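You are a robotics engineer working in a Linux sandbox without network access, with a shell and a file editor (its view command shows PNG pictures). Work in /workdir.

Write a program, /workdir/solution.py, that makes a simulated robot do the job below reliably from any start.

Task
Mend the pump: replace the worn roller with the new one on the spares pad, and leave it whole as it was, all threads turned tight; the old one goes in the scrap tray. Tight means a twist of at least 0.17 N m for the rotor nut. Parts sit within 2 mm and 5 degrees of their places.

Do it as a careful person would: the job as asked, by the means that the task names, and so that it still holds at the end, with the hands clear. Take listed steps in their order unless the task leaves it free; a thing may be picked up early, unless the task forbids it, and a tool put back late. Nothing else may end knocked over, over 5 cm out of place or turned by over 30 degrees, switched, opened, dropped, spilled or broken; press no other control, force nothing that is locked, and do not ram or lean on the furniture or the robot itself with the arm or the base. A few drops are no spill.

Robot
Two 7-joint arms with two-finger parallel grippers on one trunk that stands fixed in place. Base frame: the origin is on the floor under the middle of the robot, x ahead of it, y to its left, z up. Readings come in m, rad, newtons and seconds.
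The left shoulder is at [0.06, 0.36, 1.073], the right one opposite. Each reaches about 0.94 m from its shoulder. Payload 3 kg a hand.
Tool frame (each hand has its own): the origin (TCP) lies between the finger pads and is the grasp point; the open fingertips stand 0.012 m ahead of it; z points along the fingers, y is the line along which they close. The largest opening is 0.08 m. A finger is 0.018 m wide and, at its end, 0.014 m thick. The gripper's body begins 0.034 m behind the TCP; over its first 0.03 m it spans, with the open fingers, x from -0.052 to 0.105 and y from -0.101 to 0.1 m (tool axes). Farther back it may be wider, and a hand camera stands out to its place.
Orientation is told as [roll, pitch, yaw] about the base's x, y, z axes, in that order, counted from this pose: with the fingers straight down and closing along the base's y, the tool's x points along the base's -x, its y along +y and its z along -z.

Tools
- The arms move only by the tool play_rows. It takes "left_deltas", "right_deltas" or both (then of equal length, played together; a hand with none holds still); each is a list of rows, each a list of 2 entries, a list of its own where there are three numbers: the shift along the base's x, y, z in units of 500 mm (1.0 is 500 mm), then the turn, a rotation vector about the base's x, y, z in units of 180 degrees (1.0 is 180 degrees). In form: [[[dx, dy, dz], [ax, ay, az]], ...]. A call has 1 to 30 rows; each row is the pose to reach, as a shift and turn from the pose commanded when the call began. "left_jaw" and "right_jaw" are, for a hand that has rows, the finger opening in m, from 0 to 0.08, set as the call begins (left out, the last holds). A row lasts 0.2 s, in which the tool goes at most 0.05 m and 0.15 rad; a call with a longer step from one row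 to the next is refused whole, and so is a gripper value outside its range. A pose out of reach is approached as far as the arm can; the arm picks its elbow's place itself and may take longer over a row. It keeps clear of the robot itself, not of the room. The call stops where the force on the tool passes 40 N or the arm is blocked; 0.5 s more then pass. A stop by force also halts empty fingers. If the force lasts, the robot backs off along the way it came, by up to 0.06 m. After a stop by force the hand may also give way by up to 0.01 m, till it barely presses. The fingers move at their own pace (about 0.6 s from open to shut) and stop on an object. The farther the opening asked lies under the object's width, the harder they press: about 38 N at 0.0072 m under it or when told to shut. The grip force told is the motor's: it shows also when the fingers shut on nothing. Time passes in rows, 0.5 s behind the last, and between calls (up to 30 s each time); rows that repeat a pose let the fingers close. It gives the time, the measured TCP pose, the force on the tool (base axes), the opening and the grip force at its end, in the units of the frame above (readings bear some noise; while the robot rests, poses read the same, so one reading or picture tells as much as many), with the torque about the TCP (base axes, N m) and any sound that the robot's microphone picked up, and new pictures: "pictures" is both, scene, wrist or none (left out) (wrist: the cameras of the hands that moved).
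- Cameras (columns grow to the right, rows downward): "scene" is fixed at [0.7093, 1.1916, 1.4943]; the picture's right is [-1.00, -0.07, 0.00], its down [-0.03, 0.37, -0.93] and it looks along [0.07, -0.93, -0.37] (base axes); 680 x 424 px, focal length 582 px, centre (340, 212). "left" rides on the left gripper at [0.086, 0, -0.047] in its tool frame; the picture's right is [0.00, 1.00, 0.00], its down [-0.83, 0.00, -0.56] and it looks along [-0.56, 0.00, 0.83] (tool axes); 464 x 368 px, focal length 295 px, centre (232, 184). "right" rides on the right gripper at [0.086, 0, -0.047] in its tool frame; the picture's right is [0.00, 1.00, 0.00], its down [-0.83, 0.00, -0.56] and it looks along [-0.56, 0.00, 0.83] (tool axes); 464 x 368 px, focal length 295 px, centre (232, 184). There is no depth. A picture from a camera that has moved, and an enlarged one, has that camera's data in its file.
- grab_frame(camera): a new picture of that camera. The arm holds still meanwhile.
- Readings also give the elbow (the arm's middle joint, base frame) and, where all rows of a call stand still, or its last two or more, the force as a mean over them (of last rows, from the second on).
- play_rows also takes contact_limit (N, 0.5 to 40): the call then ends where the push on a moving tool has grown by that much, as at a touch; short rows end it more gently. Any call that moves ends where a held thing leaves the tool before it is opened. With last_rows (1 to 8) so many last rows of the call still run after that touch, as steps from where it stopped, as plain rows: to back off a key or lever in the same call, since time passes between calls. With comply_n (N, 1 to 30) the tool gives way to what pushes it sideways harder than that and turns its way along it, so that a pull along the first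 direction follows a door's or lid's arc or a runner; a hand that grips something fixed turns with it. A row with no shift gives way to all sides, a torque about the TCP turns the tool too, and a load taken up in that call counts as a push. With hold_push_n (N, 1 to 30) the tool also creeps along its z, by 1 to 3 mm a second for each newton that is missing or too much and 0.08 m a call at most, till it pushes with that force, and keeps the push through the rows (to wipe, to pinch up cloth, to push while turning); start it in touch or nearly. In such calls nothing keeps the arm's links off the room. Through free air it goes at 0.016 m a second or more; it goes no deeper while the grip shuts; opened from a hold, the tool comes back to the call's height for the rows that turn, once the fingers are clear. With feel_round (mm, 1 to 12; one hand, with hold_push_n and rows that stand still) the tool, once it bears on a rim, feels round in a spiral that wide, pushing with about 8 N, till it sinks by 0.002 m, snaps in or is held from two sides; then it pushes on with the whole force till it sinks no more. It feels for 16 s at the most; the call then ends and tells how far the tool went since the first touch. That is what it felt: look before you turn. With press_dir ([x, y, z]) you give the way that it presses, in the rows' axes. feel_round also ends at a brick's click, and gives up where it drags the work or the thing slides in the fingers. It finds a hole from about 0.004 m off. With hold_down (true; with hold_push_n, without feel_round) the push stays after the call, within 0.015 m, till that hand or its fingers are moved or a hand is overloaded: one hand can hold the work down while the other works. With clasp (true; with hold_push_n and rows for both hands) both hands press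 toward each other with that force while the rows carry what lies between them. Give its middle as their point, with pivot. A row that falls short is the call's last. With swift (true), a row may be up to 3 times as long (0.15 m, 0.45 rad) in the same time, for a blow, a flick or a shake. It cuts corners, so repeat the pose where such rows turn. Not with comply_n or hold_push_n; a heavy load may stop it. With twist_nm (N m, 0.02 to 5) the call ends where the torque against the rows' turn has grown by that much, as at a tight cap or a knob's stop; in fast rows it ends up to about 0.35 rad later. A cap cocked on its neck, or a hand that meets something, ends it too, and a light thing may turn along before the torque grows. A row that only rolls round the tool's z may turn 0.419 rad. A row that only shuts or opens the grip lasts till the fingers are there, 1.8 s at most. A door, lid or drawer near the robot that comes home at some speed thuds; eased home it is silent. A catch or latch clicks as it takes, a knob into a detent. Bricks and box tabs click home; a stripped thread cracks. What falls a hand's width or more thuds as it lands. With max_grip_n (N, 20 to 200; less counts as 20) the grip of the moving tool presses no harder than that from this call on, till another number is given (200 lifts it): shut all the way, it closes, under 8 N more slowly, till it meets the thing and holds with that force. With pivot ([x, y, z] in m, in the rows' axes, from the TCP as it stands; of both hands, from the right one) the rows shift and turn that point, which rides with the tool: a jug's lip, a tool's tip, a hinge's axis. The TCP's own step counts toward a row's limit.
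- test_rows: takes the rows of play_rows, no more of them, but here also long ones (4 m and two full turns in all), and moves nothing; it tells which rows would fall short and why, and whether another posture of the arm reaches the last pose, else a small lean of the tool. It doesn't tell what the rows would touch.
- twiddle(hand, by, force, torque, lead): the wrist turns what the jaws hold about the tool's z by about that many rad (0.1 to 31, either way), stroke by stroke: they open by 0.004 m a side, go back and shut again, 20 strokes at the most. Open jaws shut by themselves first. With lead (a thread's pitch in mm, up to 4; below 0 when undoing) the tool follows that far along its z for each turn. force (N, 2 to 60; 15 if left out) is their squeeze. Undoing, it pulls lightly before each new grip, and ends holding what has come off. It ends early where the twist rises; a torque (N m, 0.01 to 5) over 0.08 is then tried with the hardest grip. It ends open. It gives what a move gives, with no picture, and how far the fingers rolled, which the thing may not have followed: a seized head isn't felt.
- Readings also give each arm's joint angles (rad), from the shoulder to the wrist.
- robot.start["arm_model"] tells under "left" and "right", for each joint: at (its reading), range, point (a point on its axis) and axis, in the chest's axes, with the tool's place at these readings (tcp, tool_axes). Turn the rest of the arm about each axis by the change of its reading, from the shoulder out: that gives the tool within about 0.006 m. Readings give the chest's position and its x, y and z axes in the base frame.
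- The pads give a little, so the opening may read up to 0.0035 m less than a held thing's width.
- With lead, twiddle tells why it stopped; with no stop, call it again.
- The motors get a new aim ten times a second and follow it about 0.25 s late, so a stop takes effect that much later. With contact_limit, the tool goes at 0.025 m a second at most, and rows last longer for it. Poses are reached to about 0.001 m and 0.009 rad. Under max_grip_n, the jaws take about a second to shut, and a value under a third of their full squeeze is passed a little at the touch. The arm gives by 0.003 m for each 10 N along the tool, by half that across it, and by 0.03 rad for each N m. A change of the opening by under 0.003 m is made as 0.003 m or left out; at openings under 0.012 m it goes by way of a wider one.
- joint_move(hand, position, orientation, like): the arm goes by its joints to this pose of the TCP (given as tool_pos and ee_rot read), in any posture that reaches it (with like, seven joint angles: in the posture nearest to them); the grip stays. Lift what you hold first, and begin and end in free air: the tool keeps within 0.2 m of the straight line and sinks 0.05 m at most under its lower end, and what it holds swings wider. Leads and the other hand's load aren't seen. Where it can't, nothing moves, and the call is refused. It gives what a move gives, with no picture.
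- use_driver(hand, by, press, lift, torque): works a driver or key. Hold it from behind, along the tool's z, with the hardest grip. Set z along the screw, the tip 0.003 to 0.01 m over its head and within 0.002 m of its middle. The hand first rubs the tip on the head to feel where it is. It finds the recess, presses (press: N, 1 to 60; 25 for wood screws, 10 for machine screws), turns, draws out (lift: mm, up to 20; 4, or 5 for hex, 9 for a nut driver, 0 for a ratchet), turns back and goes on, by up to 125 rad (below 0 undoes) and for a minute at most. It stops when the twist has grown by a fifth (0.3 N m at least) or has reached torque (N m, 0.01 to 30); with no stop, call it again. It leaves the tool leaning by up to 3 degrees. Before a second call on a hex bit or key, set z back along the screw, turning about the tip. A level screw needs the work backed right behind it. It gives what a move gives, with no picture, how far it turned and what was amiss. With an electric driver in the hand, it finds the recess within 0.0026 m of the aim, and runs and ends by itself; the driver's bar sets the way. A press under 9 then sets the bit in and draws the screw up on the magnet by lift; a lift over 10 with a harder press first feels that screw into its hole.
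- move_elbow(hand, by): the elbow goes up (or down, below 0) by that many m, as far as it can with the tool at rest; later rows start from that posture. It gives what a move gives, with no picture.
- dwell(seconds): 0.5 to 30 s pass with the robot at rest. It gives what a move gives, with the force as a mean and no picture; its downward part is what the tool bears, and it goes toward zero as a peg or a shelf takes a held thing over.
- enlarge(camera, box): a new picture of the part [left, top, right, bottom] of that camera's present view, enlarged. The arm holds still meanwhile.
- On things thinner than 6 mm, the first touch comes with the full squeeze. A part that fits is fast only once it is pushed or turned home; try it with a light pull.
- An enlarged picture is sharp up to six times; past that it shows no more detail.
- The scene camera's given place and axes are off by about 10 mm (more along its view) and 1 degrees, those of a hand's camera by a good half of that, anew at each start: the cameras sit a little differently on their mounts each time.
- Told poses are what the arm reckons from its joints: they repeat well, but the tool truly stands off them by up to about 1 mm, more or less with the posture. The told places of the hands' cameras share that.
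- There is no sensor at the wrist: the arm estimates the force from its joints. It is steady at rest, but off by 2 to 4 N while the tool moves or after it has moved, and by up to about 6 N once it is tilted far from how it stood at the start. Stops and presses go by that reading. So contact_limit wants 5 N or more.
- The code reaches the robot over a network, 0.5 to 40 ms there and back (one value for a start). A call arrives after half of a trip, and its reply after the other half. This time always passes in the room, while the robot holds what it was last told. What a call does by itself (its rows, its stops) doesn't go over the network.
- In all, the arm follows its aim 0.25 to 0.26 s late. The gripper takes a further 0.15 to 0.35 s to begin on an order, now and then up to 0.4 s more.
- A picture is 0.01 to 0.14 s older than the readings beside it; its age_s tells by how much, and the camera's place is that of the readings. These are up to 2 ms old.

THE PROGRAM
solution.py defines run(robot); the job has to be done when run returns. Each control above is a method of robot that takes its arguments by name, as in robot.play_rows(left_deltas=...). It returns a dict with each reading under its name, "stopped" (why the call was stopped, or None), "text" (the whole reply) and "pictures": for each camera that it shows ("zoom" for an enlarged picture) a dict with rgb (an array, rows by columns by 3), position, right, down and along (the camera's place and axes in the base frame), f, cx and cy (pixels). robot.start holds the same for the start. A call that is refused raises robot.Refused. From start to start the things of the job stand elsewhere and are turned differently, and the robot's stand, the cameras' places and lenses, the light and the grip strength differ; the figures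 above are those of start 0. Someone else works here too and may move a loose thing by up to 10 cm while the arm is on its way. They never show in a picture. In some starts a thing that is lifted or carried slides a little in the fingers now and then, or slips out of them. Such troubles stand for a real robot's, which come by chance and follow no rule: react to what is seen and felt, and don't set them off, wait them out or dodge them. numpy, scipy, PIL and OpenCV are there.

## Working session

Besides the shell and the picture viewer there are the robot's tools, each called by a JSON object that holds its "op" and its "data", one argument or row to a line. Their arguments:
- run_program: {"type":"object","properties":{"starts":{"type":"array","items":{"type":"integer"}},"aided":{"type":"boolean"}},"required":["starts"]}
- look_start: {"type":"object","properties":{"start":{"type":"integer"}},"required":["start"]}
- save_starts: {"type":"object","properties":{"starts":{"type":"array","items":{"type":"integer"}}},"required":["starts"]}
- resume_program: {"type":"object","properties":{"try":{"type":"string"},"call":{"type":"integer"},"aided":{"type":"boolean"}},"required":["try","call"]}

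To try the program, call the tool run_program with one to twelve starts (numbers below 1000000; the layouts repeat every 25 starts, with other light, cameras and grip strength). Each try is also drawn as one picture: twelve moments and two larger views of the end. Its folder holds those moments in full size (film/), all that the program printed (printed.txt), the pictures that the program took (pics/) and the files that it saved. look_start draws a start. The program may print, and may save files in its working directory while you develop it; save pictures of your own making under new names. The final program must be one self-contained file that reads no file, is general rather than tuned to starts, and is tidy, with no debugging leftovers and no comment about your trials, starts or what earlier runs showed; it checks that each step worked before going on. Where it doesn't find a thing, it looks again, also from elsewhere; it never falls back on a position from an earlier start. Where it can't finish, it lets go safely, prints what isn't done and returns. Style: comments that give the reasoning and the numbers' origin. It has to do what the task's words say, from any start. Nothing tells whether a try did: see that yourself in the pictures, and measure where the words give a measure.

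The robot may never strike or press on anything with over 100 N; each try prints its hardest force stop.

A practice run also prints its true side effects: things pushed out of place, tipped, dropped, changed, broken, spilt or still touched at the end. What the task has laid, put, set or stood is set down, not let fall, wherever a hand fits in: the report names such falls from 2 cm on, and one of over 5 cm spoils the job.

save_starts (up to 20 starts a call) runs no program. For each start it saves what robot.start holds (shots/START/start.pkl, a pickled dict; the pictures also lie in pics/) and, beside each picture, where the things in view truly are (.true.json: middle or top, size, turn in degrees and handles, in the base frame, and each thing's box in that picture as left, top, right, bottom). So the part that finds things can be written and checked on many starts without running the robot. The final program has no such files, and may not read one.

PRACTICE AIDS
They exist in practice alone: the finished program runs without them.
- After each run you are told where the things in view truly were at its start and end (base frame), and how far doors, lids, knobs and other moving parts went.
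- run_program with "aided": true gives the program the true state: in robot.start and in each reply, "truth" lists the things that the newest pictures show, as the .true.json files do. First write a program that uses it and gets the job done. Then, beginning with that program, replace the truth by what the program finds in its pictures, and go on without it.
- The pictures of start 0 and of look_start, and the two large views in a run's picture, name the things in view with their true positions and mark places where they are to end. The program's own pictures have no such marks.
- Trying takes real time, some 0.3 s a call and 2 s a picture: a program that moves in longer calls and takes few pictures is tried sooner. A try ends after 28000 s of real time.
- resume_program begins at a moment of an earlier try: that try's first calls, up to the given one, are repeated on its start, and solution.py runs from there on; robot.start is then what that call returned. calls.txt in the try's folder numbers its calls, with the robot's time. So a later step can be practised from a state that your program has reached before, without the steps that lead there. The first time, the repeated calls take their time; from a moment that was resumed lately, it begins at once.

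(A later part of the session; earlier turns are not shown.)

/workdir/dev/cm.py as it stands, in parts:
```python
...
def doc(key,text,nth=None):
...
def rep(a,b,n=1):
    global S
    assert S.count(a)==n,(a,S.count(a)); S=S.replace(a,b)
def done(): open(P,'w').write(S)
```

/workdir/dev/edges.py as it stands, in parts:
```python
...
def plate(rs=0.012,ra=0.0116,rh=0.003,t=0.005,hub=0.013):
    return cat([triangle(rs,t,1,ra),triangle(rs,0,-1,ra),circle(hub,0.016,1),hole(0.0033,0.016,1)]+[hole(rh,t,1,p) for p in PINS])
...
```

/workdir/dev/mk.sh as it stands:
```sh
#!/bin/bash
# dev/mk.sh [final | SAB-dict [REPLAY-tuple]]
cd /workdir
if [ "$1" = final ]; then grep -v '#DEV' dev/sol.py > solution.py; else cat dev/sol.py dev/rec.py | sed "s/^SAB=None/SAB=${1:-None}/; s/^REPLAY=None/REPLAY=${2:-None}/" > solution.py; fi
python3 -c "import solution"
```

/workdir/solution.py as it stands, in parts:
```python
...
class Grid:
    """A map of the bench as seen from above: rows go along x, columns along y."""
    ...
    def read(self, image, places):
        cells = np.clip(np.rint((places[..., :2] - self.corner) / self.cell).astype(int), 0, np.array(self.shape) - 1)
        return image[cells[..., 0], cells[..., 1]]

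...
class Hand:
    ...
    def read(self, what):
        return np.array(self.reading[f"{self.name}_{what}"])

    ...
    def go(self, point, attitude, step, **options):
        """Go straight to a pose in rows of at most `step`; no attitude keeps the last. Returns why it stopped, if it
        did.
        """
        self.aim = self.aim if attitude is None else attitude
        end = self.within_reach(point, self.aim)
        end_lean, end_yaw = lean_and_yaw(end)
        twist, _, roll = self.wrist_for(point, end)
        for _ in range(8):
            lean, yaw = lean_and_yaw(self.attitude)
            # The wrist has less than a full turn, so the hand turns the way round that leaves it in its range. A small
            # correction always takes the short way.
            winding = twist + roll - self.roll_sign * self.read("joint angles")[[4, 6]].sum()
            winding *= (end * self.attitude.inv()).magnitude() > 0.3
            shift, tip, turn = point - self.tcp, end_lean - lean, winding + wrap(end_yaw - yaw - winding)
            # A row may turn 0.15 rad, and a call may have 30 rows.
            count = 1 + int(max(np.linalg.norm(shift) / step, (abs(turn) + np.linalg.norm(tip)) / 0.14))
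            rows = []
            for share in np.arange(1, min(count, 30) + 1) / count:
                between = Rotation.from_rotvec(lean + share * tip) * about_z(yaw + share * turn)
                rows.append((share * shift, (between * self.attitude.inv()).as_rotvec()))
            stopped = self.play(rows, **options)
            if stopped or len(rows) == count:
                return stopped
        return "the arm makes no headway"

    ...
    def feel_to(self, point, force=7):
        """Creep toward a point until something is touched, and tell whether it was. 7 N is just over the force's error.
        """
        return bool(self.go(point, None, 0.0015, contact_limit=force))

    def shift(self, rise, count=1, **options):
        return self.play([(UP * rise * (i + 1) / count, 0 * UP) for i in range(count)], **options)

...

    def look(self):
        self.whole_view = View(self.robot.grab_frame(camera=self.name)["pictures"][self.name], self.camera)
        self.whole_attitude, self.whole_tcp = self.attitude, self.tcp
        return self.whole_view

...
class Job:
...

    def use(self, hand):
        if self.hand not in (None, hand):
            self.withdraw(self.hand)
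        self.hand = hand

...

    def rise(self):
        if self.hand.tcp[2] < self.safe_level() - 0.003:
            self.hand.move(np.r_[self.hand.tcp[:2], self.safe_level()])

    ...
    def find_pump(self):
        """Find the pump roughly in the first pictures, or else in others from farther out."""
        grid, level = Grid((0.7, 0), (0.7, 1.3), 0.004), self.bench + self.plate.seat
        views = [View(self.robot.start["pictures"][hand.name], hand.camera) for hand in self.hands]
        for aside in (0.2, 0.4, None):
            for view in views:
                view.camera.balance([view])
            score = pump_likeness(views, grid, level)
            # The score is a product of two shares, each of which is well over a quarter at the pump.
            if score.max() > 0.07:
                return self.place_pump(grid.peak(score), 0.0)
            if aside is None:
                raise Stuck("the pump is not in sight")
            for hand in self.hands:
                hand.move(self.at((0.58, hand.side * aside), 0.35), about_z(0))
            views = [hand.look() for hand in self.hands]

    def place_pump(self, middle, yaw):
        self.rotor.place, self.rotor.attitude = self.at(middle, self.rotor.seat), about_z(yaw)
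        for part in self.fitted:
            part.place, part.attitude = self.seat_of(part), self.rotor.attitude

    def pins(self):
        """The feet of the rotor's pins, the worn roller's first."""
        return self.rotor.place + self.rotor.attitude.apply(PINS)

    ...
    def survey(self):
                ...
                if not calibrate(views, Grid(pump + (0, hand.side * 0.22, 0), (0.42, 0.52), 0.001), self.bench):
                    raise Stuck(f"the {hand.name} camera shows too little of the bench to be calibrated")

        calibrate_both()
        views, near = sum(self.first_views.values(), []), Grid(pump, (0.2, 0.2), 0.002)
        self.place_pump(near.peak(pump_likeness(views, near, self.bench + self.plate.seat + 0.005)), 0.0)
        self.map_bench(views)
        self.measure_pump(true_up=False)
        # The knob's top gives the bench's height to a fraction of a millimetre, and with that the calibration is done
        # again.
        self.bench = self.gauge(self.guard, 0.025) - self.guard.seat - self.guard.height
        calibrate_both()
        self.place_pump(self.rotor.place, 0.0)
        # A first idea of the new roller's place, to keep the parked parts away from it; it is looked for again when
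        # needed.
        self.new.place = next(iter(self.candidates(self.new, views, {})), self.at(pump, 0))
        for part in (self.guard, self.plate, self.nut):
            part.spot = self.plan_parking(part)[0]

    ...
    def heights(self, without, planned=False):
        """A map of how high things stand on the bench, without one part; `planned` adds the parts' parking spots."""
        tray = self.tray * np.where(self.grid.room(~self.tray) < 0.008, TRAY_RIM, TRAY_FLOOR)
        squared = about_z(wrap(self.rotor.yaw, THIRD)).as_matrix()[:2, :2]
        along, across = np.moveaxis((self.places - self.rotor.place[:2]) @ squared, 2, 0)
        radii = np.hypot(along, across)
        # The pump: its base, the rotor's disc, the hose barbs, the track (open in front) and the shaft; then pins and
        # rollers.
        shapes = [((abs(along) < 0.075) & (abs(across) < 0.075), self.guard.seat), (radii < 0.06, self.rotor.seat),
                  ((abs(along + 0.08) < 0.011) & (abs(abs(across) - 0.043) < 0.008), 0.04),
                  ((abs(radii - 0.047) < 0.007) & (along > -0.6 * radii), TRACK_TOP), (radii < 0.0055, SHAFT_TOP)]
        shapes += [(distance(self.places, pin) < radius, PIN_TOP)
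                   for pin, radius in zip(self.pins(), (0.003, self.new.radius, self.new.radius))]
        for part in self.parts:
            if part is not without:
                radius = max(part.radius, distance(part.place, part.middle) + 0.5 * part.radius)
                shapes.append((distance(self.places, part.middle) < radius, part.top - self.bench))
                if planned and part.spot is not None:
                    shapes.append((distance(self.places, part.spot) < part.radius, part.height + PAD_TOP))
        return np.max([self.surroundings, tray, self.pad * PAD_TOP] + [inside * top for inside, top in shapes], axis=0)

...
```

```bash
cd /workdir; python3 - <<'E'
exec(open('/workdir/dev/cm.py').read())
rep('''        """Go straight to a pose in rows of at most `step`; no attitude keeps the last. Returns why it stopped, if it
        did.
        """
''','''        """Go straight to a pose (no attitude: the last one) in rows of at most `step`. Returns why it stopped, if so."""
''')
rep('''        """Creep toward a point until something is touched, and tell whether it was. 7 N is just over the force's error.
        """
''','''        """Creep toward a point until something is touched, and tell whether it was. The force errs by up to 6 N."""
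''')
rep('''        # The knob's top gives the bench's height to a fraction of a millimetre, and with that the calibration is done
        # again.
''','''        # The knob's top gives the bench's height to a fraction of a millimetre, which sharpens the calibration too.
''')
rep('''        # A first idea of the new roller's place, to keep the parked parts away from it; it is looked for again when
        # needed.
''','''        # The new roller is only spotted now, to keep the parked parts away from it. It is examined when it is needed.
''')
rep('''        # The pump: its base, the rotor's disc, the hose barbs, the track (open in front) and the shaft; then pins and
        # rollers.
''','''        # The pump: its base, the rotor's disc, the hose barbs, the track (open in front), the shaft, the pins.
''')
rep('''        grid, level = Grid((0.7, 0), (0.7, 1.3), 0.004), self.bench + self.plate.seat
''','''        grid = Grid((0.7, 0), (0.7, 1.3), 0.004)  # all that the arms reach in front of the robot
        level = self.bench + self.plate.seat
''')
doc('def shift(',"Move straight up (or down) in so many rows.")
doc('def look(',"A whole picture from the hand's camera.")
doc('def rise(',"Go straight up to the safe level, if the hand is under it.")
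doc('def place_pump(',"Note the pump's axis and the rotor's turn, and with them the places of all fitted parts.")
doc('def use(',"Change to this hand; the other goes to its rest, so that the two never meet.")
done()
E
dev/mk.sh final; sed -n '1020,1660p' solution.py | grep -n -B1 -A4 '"""' | grep -v '^--' | awk -F'[-:]' '{print}' | cut -d- -f2- | head -0; sed -n '1022,1330p' solution.py
```

```text
        The fingers always close across the axis, but the hand may slant about their line: so a part that lies on its
        side or stands beside the pump can be taken too, and set down upright elsewhere. A cost of 1 is a radian of
        slant.
        """
        slant = 180 if part.tumbles else 90 if part.keyed and not part.face_down else 35
        headings = np.pi / 6 + np.arange(6) * np.pi / 3 if part.face_down else YAWS - part.yaw
        depths = PAD_MIDDLE + np.arange(4) * 0.0017  # in a tight place, the very fingertips will do
        yaws, slants, backs = pairings(headings, np.radians(np.arange(-slant, slant + 1, 5)), depths)
        # A face-down plate is taken at a corner and the opposite side; the pads' middle then lies 7 mm toward that
        # corner.
        if part.face_down:
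            pads = PINS[abs(towards(yaws + np.pi / 2) @ PINS.T).argmax(axis=1)] / 4 + 0.005 * UP
        else:
            pads = np.outer(part.grip_height - PAD_MIDDLE + 0.005 * part.keyed * abs(np.sin(slants)), UP)
        pitches = slants + np.pi * part.face_down
        attitudes = part.attitude * about_z(yaws) * Rotation.from_euler("y", pitches[:, None])
        wrists = attitudes.apply(UP)
        points = part.place + part.attitude.apply(pads) + backs[:, None] * wrists
        # Any slant means a second grip later, and the hand may lean 60 degrees at most.
        costs = (abs(slants) + 0.3 * (slants != 0) + 40 * backs + 0.02 * attitudes.magnitude()
                 + np.where(wrists[:, 2] < 0.5, np.inf, 0))
        best = self.best_pose(part, points, attitudes, costs)
        return points[best], attitudes[best]

    def plan_rest(self, part, spots):
        """The spot and the hand's attitude at which to set the held part down, upright if the grip allows it.

        A roller may stand on either end. A part rights itself from well inside its tipping angle (37 degrees for a
        roller, 45 for the nut). A nut that is held upside down is laid on its side, with room ahead of it for the next
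        grip.
        """
        yaws, pitches = pairings(YAWS, np.radians(np.arange(-60, 61, 5)))
        attitudes = Rotation.from_euler("ZY", np.c_[yaws, pitches])
        axes = (attitudes * self.grip.attitude).apply(UP)
        tilts = np.arccos(np.clip(abs(axes[:, 2]) if part in (self.worn, self.new) else axes[:, 2], -1, 1))
        upright = tilts < (0.6 if part is self.nut else 0.4)
        lying = part.tumbles & (abs(tilts - np.pi / 2) < 0.27)
        costs = 0.02 * abs(yaws) + np.select([upright, lying, tilts > np.pi - 0.1],
                                             [2 * tilts, 1.8 + 0.3 * axes[:, 0] + 2 * abs(axes[:, 2]), 4], np.inf)
        i, j = pairings(np.arange(len(spots)), np.flatnonzero(np.isfinite(costs)))
        middles = spots[i] + UP * part.half_height(axes[j])[:, None]
        room_ahead = self.grid.read(self.grid.room(self.heights(part) > 0.03), middles + 0.08 * axes[j])
        costs = costs[j] + 30 * distance(spots[i], spots[0]) + 15 * lying[j] * np.maximum(0.08 - room_ahead, 0)
        best = self.best_pose(part, middles - attitudes[j].apply(self.grip.middle), attitudes[j], costs)
        return spots[i[best]], attitudes[j[best]]

    def plan_parking(self, part):
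        """Free spots for a part, the best first: near the pump, in reach of the hand that will refit it, away from the
        table's border, and far enough from the other things for the hand to get at each (farther for the tall guard).
        """
        heights, grid = self.heights(part, planned=True), self.grid
        spots = []
        for floor, ground, margin in ((0, self.bare, part.radius + 0.008),
                                      (PAD_TOP, self.pad, max(0.025, 0.7 * part.radius))):
            fits = (grid.room(~ground) > margin) & (grid.room(heights > floor + 0.001) > part.radius + 0.008)
            spots.append(np.insert(self.places[::7, ::7][fits[::7, ::7]], 2, self.bench + floor, axis=1))
        spots = np.concatenate(spots)
        if not len(spots):
            raise Stuck(f"there is no room on the bench for the {part.name}")
        others = [other.spot if other in self.fitted else other.place for other in self.parts if other is not part]
        others = [place for place in others if place is not None] + [self.tray_middle()] * bool(self.tray.any())
        apart = part.radius + (0.13 if part is self.guard else 0.06)
        spare = np.max([hand.spare_reach(spots + UP * (part.height + 0.04)) for hand in self.pump_hands()], axis=0)
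        costs = (distance(spots, self.rotor.place) + (spare < 0.005) * (1 - 30 * spare)
                 + 4 * np.maximum(0.07 - grid.read(grid.room(~self.table), spots), 0)
                 + 5 * sum(np.maximum(apart - distance(spots, place), 0) for place in others))
        # A slanted hand needs more room.
        if self.hand.holding and not self.grip.straight:
            costs += 4 * np.maximum(0.13 - grid.read(grid.room(heights > 0.03), spots), 0)
        i, yaws = pairings(np.arange(len(spots)), YAWS)
        best = self.best_pose(part, spots[i] + UP * part.grip_height, about_z(yaws), costs[i] + 0.02 * abs(yaws))
        return spots[np.argsort(distance(spots, spots[i[best]]))[:200]]

    # ------------------------------------------------------------ finding parts

    def view_point(self, part):
        """From this height over a part the camera sees it whole, beside the fingers."""
        return np.r_[part.middle[:2], max(part.top + 0.055, self.safe_level())]

    def close_up(self, part, doubt):
        reach = np.abs(part.rims[..., :2]).max()
        return self.hand.look_at(part.place + part.axis * part.rims[..., 2].mean(), reach + doubt + 0.012)

    def measure(self, part, doubt):
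        """Correct the place of a part whose height and tilt are known, from one picture. Returns whether it is there.
        """
        doubts = (doubt, doubt, 0, 0, 0, 0.15 * part.keyed)
        match, _, place, attitude = fit([self.close_up(part, doubt)], part, part.place, part.attitude, doubts)
        if match >= MATCH:
            part.place, part.attitude = place, attitude
        return match >= MATCH

    def examine(self, part):
        """Find the whole pose of a part near its believed place, from two views 90 degrees apart. Returns whether it is
        there.
        """
        x, y, _ = self.rotor.place - part.middle
        # Close to the pump, the camera is turned to the outer side, so that the pump does not hide the part.
        heading = np.clip(np.arctan2(y, x), -1.2, 1.2) * (0.06 < np.hypot(x, y) < 0.14)
        point = self.view_point(part)
        inward = (self.hand.shoulder - point) / distance(self.hand.shoulder, point) * (1, 1, 0)
        point += inward * np.clip(-self.hand.spare_reach(point), 0, 0.07)
        views = []
        for yaw in (0.8, -0.8):
            self.travel(point, about_z(heading + yaw), jaw=0.08)
            views.append(self.close_up(part, 0.018))
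        return self.recognise(part, views)

    def likely_poses(self, part, views):
        """Fit the part as standing, as tilted and as lying in four directions, and yield (match, place, attitude) for
        each.
        """
        level, spin, pivot = about_z(part.yaw), THIRD / 2 * part.keyed, part.rims[..., 2].mean() * UP
        guesses = [(level, 0), (level, 0.55)]
        if part not in (self.guard, self.rotor):
            guesses += [(Rotation.from_euler("ZY", (heading, 1.4)), 0.45) for heading in np.arange(4) * np.pi / 4]
        for attitude, tilt in guesses:
            start = part.place + part.attitude.apply(pivot) - attitude.apply(pivot)
            *_, place, attitude = fit(views, part, start, attitude, (0.016, 0.016, 0.016, tilt, tilt, spin))
            # The nut and the plate look much the same either way up, so both ways are fitted closely and compared.
            twins = [(place, attitude), (place + 2 * attitude.apply(pivot), attitude * FLIP)]
            twins = [fit(views, part, *pose, (0.004, 0.004, 0.004, tilt / 3, tilt / 3, spin / 4))
                     for pose in twins[:2 if part in (self.nut, self.plate) else 1]]
            *_, place, attitude = max(twins, key=lambda twin: twin.evidence)
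            if attitude.apply(UP)[2] > 0.99:
                place, attitude = place + attitude.apply(pivot) - pivot, about_z(lean_and_yaw(attitude)[1])
            # A fit that is free to tilt always matches a little better, which is allowed for.
            yield max(twin.match for twin in twins) - 0.06 * (tilt > 0), place, attitude

    def recognise(self, part, views):
        """Take the best of the likely poses, unless it would have the part float or sink. Returns whether there is one.
        """
        heights = self.heights(part)
        support = self.grid.swell(heights * self.table, part.radius + 0.004)
        best = MATCH + 0.05, None, None
        for match, place, attitude in self.likely_poses(part, views):
            middle = place + attitude.apply(UP) * part.height / 2
            foot = middle[2] - part.half_height(attitude.apply(UP)) - self.bench
            sunk = (place + attitude.apply(part.rims[:, 0, :3]))[:, 2].min() < self.bench - 0.007
            match -= 0.3 * (sunk or foot > self.grid.read(support, middle) + 0.006)
            if match > best[0]:
                floor = self.grid.read(heights, middle)
                stands = abs(attitude.apply(UP)[2]) > 0.99 and abs(floor - foot) < 0.006
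                best = match, middle + UP * (floor - foot) * stands, attitude
            if best[0] > 0.72:  # no wrong pose matches so well
                break
        match, middle, attitude = best
        if middle is None:
            return False
        # The two sound rollers in the pump look just like the new one.
        if part is self.new and np.linalg.norm(self.pins()[1:] + UP * part.height / 2 - middle, axis=1).min() < 0.015:
            return False
        # A roller's ends are alike: its top is the one that points up, or toward the arm.
        if part in (self.worn, self.new) and attitude.apply(UP) @ (2 * UP + self.hand.shoulder - middle) < 0:
            attitude = attitude * FLIP
        part.put(middle, attitude)
        return True

    def candidates(self, part, views, earlier):
        """Up to five places in reach that look like the part, the likeliest first."""
        grid = Grid(self.origin + (0.03, 0, 0), (0.5, 1.0), 0.0015)
        places = grid.places()
        above = np.insert(places, 2, self.bench + 0.1, axis=2).reshape(-1, 3)
        spare = np.max([hand.spare_reach(above) for hand in self.hands], axis=0).reshape(grid.shape)
        allowed = self.grid.read(self.grid.room(self.table) < 0.04, places) & (spare > -0.1)
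        # It may rest on the bench, on the tray, or on any level of the pump.
        feet = self.bench + np.array([0, 0.015, 0.03, 0.05, 0.063, 0.08, 0.095, 0.11])
        scores = [likeness(views, grid, part, foot) for foot in feet]
        if part is self.new:
            for other in self.parts[:-1]:
                allowed &= distance(places, other.middle) > other.radius + 0.005
            allowed &= distance(places[:, :, None], self.pins()[1:]).min(axis=2) > 0.012
        if earlier and part is self.new:
            feet = np.r_[feet, self.bench, self.bench + 0.05]
            scores += [2 * novelty(earlier, grid, foot + part.radius) for foot in feet[-2:]]
        floor = self.bench + self.grid.read(self.grid.swell(self.heights(part) * self.table, part.radius), places)
        scores = np.array([score * (allowed & (score > 0.2) & (foot < floor + 0.02))
                           for score, foot in zip(scores, feet)])
        # At first, what lies near its last place is preferred.
        if part is self.lost and not earlier:
            scores /= 1 + distance(places, part.place) / 0.2
        found = []
        while len(found) < 5 and scores.any():
            found.append(np.r_[grid.peak(scores.max(axis=0)), feet[scores.max(axis=(1, 2)).argmax()]])
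            scores[:, distance(places, found[-1]) < 0.025] = 0
        return found

    def search(self, part):
        """Look for a part round its last place, then over one half of the bench, then over the other."""
        self.lost, last = part, part.place
        views = [self.look_from(self.at(last - (0.05, 0, 0), 0.3), yaw) for yaw in (-1, 0, 1)]
        earlier, tried = {}, []
        for hand in (None, *sorted(self.hands, key=lambda hand: hand.side * (self.origin[1] - last[1]))):
            if hand:
                earlier.update(zip(self.look_round(hand), self.first_views[hand]))
            for place in self.candidates(part, views + list(earlier), earlier) + [self.seat_of(part), last]:
                if all(np.linalg.norm(place - other) > 0.012 for other in tried):
                    tried.append(place)
                    part.place, part.attitude = place, about_z(part.yaw)
                    self.choose_hand(place)
                    if self.examine(part):
                        self.lost = None
                        return
        part.place = last
        raise Stuck(f"the {part.name} is not to be found")

    def measure_pump(self, true_up=True):
        """Measure the pump's axis and the rotor's turn on the topmost part. The pump stands loose, so each step does
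        this anew.

        Once for each hand, it is also measured with the hand turned half round. An error of the camera's mount turns
        with the hand, so half of the difference is that error.
        """
        hand = self.hand
        top = next((part for part in (self.guard, self.nut, self.plate) if part in self.fitted), self.rotor)
        yaw, places = wrap(self.rotor.yaw, THIRD), []
        for turn in [np.pi] * (true_up and not hand.trued) + [0]:
            self.travel(self.view_point(top), about_z(yaw + turn), jaw=0.08)
            if not self.measure(top, 0.014):
                if not self.examine(top):
                    self.search(top)
                self.place_pump(top.place, (top if top.keyed else self.rotor).yaw)
                raise Mishap("the pump is not quite where it was")
            places.append(top.place)
        if len(places) == 2:
            error = (hand.whole_attitude * hand.attitude.inv()).apply(places[0] - places[1]) / 2
            hand.camera.mount[:3] += hand.whole_view.told_axes.inv().apply(error)
            hand.trued = True
        self.place_pump(np.mean(places, axis=0), (top if top.keyed else self.rotor).yaw)
        self.pump_hand = hand

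    # ------------------------------------------------------------ handling parts

    def gauge(self, part, doubt=0.012, force=10):
        """Feel the height of a part's top with the fingers nearly shut, after pressing on it with this force."""
        hand, top = self.hand, part.place + UP * (part.height + FINGERTIP)
        self.travel(top + UP * doubt, hand.aim, jaw=0.012)
        if hand.feel_to(top - UP * doubt):
            hand.press(force)
        level = hand.tcp[2] - FINGERTIP
        hand.move(top + UP * doubt)
        return level

    def close_on(self, part, opening=0.0):
        """Shut the fingers, and check by their opening that they hold the part: the pads give by up to 3.5 mm."""
        hand = self.hand
        hand.set_jaws(opening)
        if not (part.width - 0.004 < hand.read("finger_gap") < part.width + 0.003 and hand.read("finger_force") > 5):
            self.release(part)
            raise Mishap(f"the fingers missed the {part.name}")

    def release(self, part):
        self.hand.holding = None
        self.hand.set_jaws(part.width + JAW_MARGIN)

    def pick(self, part):
        """Take a part off the pump or up from where it lies."""
        if part not in self.fitted:
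            # By leaning the hand, an arm gains about 7 cm of reach; only beyond that is the other one called.
            if self.hand.spare_reach(part.place + UP * part.grip_height) < -0.07:
                self.choose_hand(part.place)
            if part is self.lost or not self.examine(part):
                self.search(part)
        hand = self.hand
        # A nut that has dropped back onto the shaft may have caught the thread again, so it is undone like a fitted
        # one.
        if part is self.nut and distance(part.place, self.rotor.place) < 0.004:
            return self.unscrew()
        if part in self.fitted:
            point, attitude = part.place + UP * part.grip_height, about_z(wrap(self.rotor.yaw, np.pi))
        else:
            point, attitude = self.plan_grip(part)
        back, offset = attitude.apply(UP), point - part.place
        self.travel(point + back * STAND_OFF, attitude, jaw=part.width + JAW_MARGIN)
        # Someone may have moved it meanwhile. But if this look fails twice where the part has just been seen from
        # above, then it is this look that is at fault, as in deep shade.
        if not self.measure(part, 0.005) and np.linalg.norm(part.middle - self.missed_at) > 0.003:
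            self.missed_at = part.middle
            raise Mishap(f"the {part.name} is no longer where it was")
        point = part.place + offset
        hand.settle(point + back * (FINGERTIP + 0.011))
        if hand.feel_to(point, force=10) and np.linalg.norm(hand.tcp - point) > 0.003:
            raise Bumped(f"the fingers met something at the {part.name}")
        self.close_on(part)
        self.take(part, point)

    def take(self, part, point):
        """Note how the gripped part sits in the hand, and lift it: straight off its pin or shaft, if it is on one."""
        hand = self.hand
        hand.holding = part
        self.grip = Grip(hand.aim.inv().apply(part.middle - point), hand.aim.inv() * part.attitude)
        if part is self.stray:
            self.stray = None
        if part in self.fitted:
            self.fitted.remove(part)
            hand.move(self.at(hand.tcp, part.entry + 0.004 + part.grip_height))
        self.rise()

    def set_down(self, part, spots):
        """Lower the held part until it touches, and only then let go."""
        spot, attitude = self.plan_rest(part, spots)
        hand, resting = self.hand, attitude * self.grip.attitude
        middle = spot + UP * part.half_height(resting.apply(UP))
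        point = middle - attitude.apply(self.grip.middle)
        self.travel(point + UP * 0.018, attitude)
        hand.feel_to(point - UP * 0.008)
        if hand.tcp[2] > point[2] + 0.013:
            raise Bumped(f"the {part.name} did not come to rest where it should")
        if resting.apply(UP)[2] > 0.9:
```

```bash
cd /workdir && wc solution.py && sed -n 1,330p solution.py
```

```text
 1647 10971 87864 solution.py
"""Replace the worn roller of a peristaltic pump.

The pump comes apart from the top: guard, rotor nut, rotor plate, roller. The first three are parked on the bench,
the worn roller is stood in the scrap tray, and the pump is built up again round the new one.

The parts fit with about 2 mm of play, while a hand's camera is told only to some 6 mm and 0.6 degrees. So the cameras
are first calibrated on the grain of the bench, and every place is measured by fitting the part's outline to an
enlarged picture just before the hand goes there. Heights, the thread and its tightness are felt.

A step that goes wrong raises a Mishap. What is loose is then found and parked again, and the step begins anew.
Lengths are in metres and angles in radians. An attitude is a turn from the upright (a hand: fingers straight down).
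"""
from contextlib import suppress
from dataclasses import dataclass, field
from functools import cached_property
from itertools import combinations
from typing import NamedTuple

import cv2
import numpy as np
from scipy.optimize import least_squares
from scipy.spatial.transform import Rotation

UP = np.array([0.0, 0.0, 1.0])
THIRD = 2 * np.pi / 3  # the rotor and its plate look the same after a third of a turn
FLIP = Rotation.from_euler("x", np.pi)

# The robot, from its description and its arm model.
FINGERTIP = 0.012  # the fingertips stand this far ahead of the TCP
PAD_MIDDLE = 0.007  # a part is held this far ahead of the TCP: the fingertips then reach 5 mm past its widest place
ARM_LENGTH = 0.719  # shoulder to wrist with the elbow stretched
WRIST_OFFSET, HAND_LENGTH = 0.088, 0.207  # wrist to TCP, across and along the fingers

# The things of the job, measured on them. Heights count from the bench.
USUAL_BENCH = 0.87  # a lab bench's height above the floor; it serves only until the true one has been felt
SHAFT_TOP, PIN_TOP, TRACK_TOP = 0.120, 0.097, 0.080  # the track is the wall that the tube lies against
TRAY_FLOOR, TRAY_RIM, PAD_TOP = 0.004, 0.025, 0.003
PITCH, THREAD_TURNS = 0.001, 6  # the shaft's M6 thread, and how far the nut goes onto it
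PLATE_SPAN = 0.066  # from a corner of the plate to the opposite side

STAND_OFF = 0.038  # the last look at a part is taken this far back from the grip, with the fingertips 2 cm clear of it
JAW_MARGIN = 0.01  # 5 mm a side: well over the cameras' error, and still inside the gaps round a fitted roller
MATCH = 0.45  # the share of an outline that has to lie on edges in the picture; the bench's grain gives about a third


class Stuck(Exception):
    """The job cannot go on."""


class Mishap(Exception):
    """A step went wrong in a way that another attempt may mend."""


class Crowded(Mishap):
    """There is no room for the hand at a part."""

    def __init__(self, part):
        super().__init__(f"there is no room for the hand at the {part.name}")
        self.part = part


class Bumped(Mishap):
    """The hand met something on its way."""


class Slipped(Mishap):
    """The held part left the fingers."""


# ---------------------------------------------------------------- geometry

def about_z(angle):
    """The attitude (or attitudes) turned by this angle about the vertical."""
    return Rotation.from_rotvec(np.multiply.outer(angle, UP))


def towards(angle):
    """The level unit vector (or vectors) with this heading."""
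    return np.stack([np.cos(angle), np.sin(angle), 0 * angle], axis=-1)


def wrap(angle, period=2 * np.pi):
    """The like angle nearest to zero."""
    return (angle + period / 2) % period - period / 2


def distance(a, b):
    """The distance as seen from above."""
    return np.linalg.norm(np.asarray(a)[..., :2] - np.asarray(b)[..., :2], axis=-1)


def lean_and_yaw(attitude):
    """Split an attitude into a turn about the vertical and, after it, a rotation vector about a level axis."""
    *_, z, w = attitude.as_quat()
    yaw = wrap(2 * np.arctan2(z, w))
    return (attitude * about_z(-yaw)).as_rotvec(), yaw


def pairings(*choices):
    """Every combination of the choices, as one flat array for each of them."""
    return [values.ravel() for values in np.meshgrid(*choices, indexing="ij")]


# ---------------------------------------------------------------- the parts

def rim(points, outward, face, convex):
    """An edge of a part, in pieces of four points. The part's z is its axis, and its origin lies in its underside.

    A point has 13 numbers: its place, the edge's direction, the normals of the two faces that meet there (it shows if
    either faces the camera) and a radius that only a cylinder's flank uses. `face` is 1 on top and -1 underneath. An
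    edge that is not convex shows only with its end face.
    """
    end = np.broadcast_to(face * UP, points.shape)
    rows = np.c_[points, np.cross(UP, outward), end, outward if convex else end, np.zeros(len(points))]
    return rows.reshape(-1, 4, 13)


def circle(radius, z, face, middle=0, convex=True, arcs=12):
    outward = towards(np.linspace(0, 2 * np.pi, 4 * arcs, endpoint=False))
    return rim(middle + radius * outward + z * UP, outward, face, convex)


def hole(radius, z, face, middle=0):
    return circle(radius, z, face, middle, convex=False, arcs=6)


def cylinder(radius, bottom, top):
    """Both rims and both flanks. A flank depends on the view, so it is kept as points on the axis and the radius."""
    heights = np.linspace(bottom, top, 2 + 4 * round((top - bottom) / 0.004))[1:-1]
    flanks = [[*(z * UP), *(side * UP), *UP, *-UP, radius] for side in (1, -1) for z in heights]
    return np.concatenate([circle(radius, bottom, -1), circle(radius, top, 1), np.reshape(flanks, (-1, 4, 13))])


def rounded_triangle(corners, radius, z, face):
    """The plate's edge. Its corners are faceted, which takes 0.4 mm off their mean radius."""
    rims = []
    for corner, following in zip(corners, np.roll(corners, -1, axis=0)):
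        outward = towards(np.arctan2(corner[1], corner[0]) + np.linspace(-THIRD / 2, THIRD / 2, 16))
        rims.append(rim(corner + (radius - 0.0004) * outward + z * UP, outward, face, True))
        side = np.linspace(corner, following, 24) + radius * outward[-1] + z * UP
        rims.append(rim(side, np.tile(outward[-1], (24, 1)), face, True))
    return np.concatenate(rims)


# Outlines from the parts' dimensions. The first pin is the worn roller's, and the rotor's outline leaves that roller
# out, so that it serves with or without it. Of the clear guard only the black knob shows reliably.
PINS = 0.028 * towards(np.pi + np.arange(3) * THIRD)
KNOB_RIMS = np.concatenate([circle(0.014, 0.104, 1), circle(0.014, 0.099, -1), circle(0.011, 0.082, -1)])
NUT_RIMS = np.concatenate([cylinder(0.0122, 0.004, 0.014), hole(0.0033, 0.014, 1), hole(0.0033, 0, -1),
                           hole(0.0082, 0, -1)])
PLATE_RIMS = np.concatenate([rounded_triangle(PINS, 0.012, 0.005, 1), rounded_triangle(PINS, 0.012, 0, -1),
                             circle(0.013, 0.016, 1, convex=False), hole(0.0033, 0.016, 1), hole(0.0033, 0, -1),
                             *(hole(0.003, z, face, pin) for pin in PINS for z, face in ((0.005, 1), (0, -1)))])
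ROLLER_RIMS = np.concatenate([cylinder(0.0104, 0, 0.028), hole(0.003, 0.028, 1), hole(0.003, 0, -1)])
ROTOR_RIMS = np.concatenate([circle(0.038, 0, 1, arcs=24), *(circle(0.0104, 0.028, 1, pin) for pin in PINS[1:])])

# A colour is a range for each of log(red / green), log(green / blue) and log(brightness), all relative to the grey
# bench, so that it depends neither on the light nor on the camera's cast. The ranges lie round the materials' own
# values, widened for shade and gloss; 9 stands for no limit.
BLACK = ((-0.25, 0.3), (-0.22, 0.42), (-9, -0.5))  # the guard's knob
PALE = ((-0.28, 0.18), (-0.17, 0.22), (-1.3, 9))  # a sound roller: the same hue as the bench
BRASS = ((-0.1, 0.7), (0.8, 9), (-9, 9))  # the nut
BLUE = ((-0.8, -0.06), (-0.8, -0.15), (-9, 9))  # the plate
BROWN = ((0.1, 0.7), (0.25, 1.0), (-9, 9))  # the worn roller
RED = ((0.72, 9), (-0.25, 0.7), (-9, 9))  # the scrap tray
GREEN = ((-9, -0.4), (0.08, 0.55), (-9, 9))  # the spares pad


@dataclass(eq=False)
class Part:
    """A part's shape and looks, and where it is believed to be."""

    name: str
    rims: np.ndarray
    radius: float  # of the cylinder that holds the whole part
    height: float
    seat: float  # the height of its underside in the pump
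    colour: tuple
    blob: tuple  # from above: a height, the ring (two radii) that has its colour there, and rings that have not
    entry: float = 0.0  # the height of what it has to be lifted over to leave the pump
    diameter: float = 0.0  # where the fingers take it
    grip_height: float = 0.0  # of the TCP over its underside when it is taken from above
    keyed: bool = False  # its turn about its axis matters
    tumbles: bool = False  # it can lie on its side, and can be taken from any direction
    place: np.ndarray = field(default_factory=lambda: np.zeros(3))  # the middle of its underside
    attitude: Rotation = field(default_factory=Rotation.identity)
    spot: np.ndarray = None  # the place on the bench that is kept free for it

    @property
    def axis(self):
        return self.attitude.apply(UP)

    @property
    def yaw(self):
        return lean_and_yaw(self.attitude)[1]

    @property
    def face_down(self):
        return self.keyed and self.axis[2] < -0.3

    @property
    def width(self):
        """What the fingers close on. The hub of a plate that lies face down is out of reach, so its edges serve."""
        return PLATE_SPAN if self.face_down else self.diameter

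    @property
    def middle(self):
        return self.place + self.axis * self.height / 2

    @property
    def top(self):
        return self.middle[2] + self.half_height(self.axis)

    def half_height(self, axis):
        """How high its middle lies when it rests with its axis this way."""
        return self.height / 2 * abs(axis[..., 2]) + self.radius * np.hypot(axis[..., 0], axis[..., 1])

    def put(self, middle, attitude):
        self.place, self.attitude = middle - attitude.apply(UP) * self.height / 2, attitude


@dataclass
class Grip:
    """How the held part sits in the hand: its middle from the TCP and its attitude, both in the hand's axes."""

    middle: np.ndarray
    attitude: Rotation

    @property
    def straight(self):
        return self.attitude.apply(UP)[2] > 0.999


# ---------------------------------------------------------------- pictures

def blur(image, sigma):
    return cv2.GaussianBlur(image, (0, 0), sigma)


def ramp(value, low, high):
    """A soft threshold: 0 up to `low`, 1 from `high` on."""
    return np.clip((value - low) / (high - low), 0, 1).astype(np.float32)


class Grid:
    """A map of the bench as seen from above: rows go along x, columns along y."""

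    def __init__(self, middle, size, cell):
        self.cell = cell
        self.corner = np.asarray(middle)[:2] - np.asarray(size) / 2
        self.shape = (round(size[0] / cell), round(size[1] / cell))

    def place(self, cells):
        return self.corner + np.asarray(cells) * self.cell

    def places(self):
        return self.place(np.moveaxis(np.indices(self.shape), 0, -1))

    def peak(self, image):
        return self.place(np.unravel_index(image.argmax(), self.shape))

    def read(self, image, places):
        cells = np.clip(np.rint((places[..., :2] - self.corner) / self.cell).astype(int), 0, np.array(self.shape) - 1)
        return image[cells[..., 0], cells[..., 1]]

    def disc(self, radius):
        return cv2.getStructuringElement(cv2.MORPH_ELLIPSE, (2 * round(radius / self.cell) + 1,) * 2)

    def ring_mean(self, image, inner, outer):
        """For each cell, the mean over a ring round it."""
        half = int(outer / self.cell)
        radius = np.hypot(*np.mgrid[-half:half + 1, -half:half + 1]) * self.cell
        ring = ((radius >= inner) & (radius <= outer)).astype(np.float32)
        return cv2.filter2D(image, -1, ring / ring.sum())

    def swell(self, image, margin):
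        """For each cell, the greatest value within the margin."""
        return cv2.dilate(np.float32(image), self.disc(margin))

    def room(self, blocked):
        """For each cell, the distance to the nearest blocked one."""
        return cv2.distanceTransform(np.uint8(~blocked), cv2.DIST_L2, 5) * self.cell


class Camera:
    """What is learnt about a hand's camera: its shift and turn from the told mount, and the bench's colour in it."""

    def __init__(self):
        self.mount = np.zeros(6)
        self.white = np.ones(3, np.float32)

    def balance(self, views):
        """The bench fills most of a view from above, so the median is its colour."""
        self.white = np.float32(np.median([view.rgb[:view.clear_rows] for view in views], axis=(0, 1, 2)))


class View:
    """One picture, with its geometry and its colours relative to the bench."""

    def __init__(self, picture, camera):
        self.camera, self.rgb, self.f = camera, np.asarray(picture["rgb"]), picture["f"]
        self.centre = np.array([picture["cx"], picture["cy"]]) - 0.5
        self.told_place = np.array(picture["position"], float)
        self.told_axes = Rotation.from_matrix(np.column_stack([picture[k] for k in ("right", "down", "along")]))
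        self.clear_rows = int(self.centre[1] + 0.22 * self.f)  # the fingers show below this row
        self.masks = {}

    @cached_property
    def balanced(self):
        balanced = np.float32(self.rgb) / self.camera.white
        # An over-exposed channel has lost its value; left as it is, it would tint a glare.
        return np.where(self.rgb > 248, balanced.max(axis=2, keepdims=True), balanced)

    @cached_property
    def colour(self):
        """Logarithms, so that an edge counts alike in light and shade; the 0.15 keeps the noise of dark places down."""
        return np.log(0.85 * self.balanced + 0.15)

    @cached_property
    def grey(self):
        return self.colour.mean(axis=2)

    def mask(self, colour):
        """How well each pixel has this colour, from 0 to 1. The blur against noise grows with the enlargement."""
        if colour not in self.masks:
            red, green, blue = cv2.split(np.log(blur(self.balanced, np.sqrt(self.f / 300)) + 0.05))
            self.masks[colour] = np.min([ramp(np.minimum(value - low, high - value), -0.05, 0.05) for value, (low, high)
                                         in zip((red - green, green - blue, (red + green + blue) / 3), colour)], axis=0)
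        return self.masks[colour]
```

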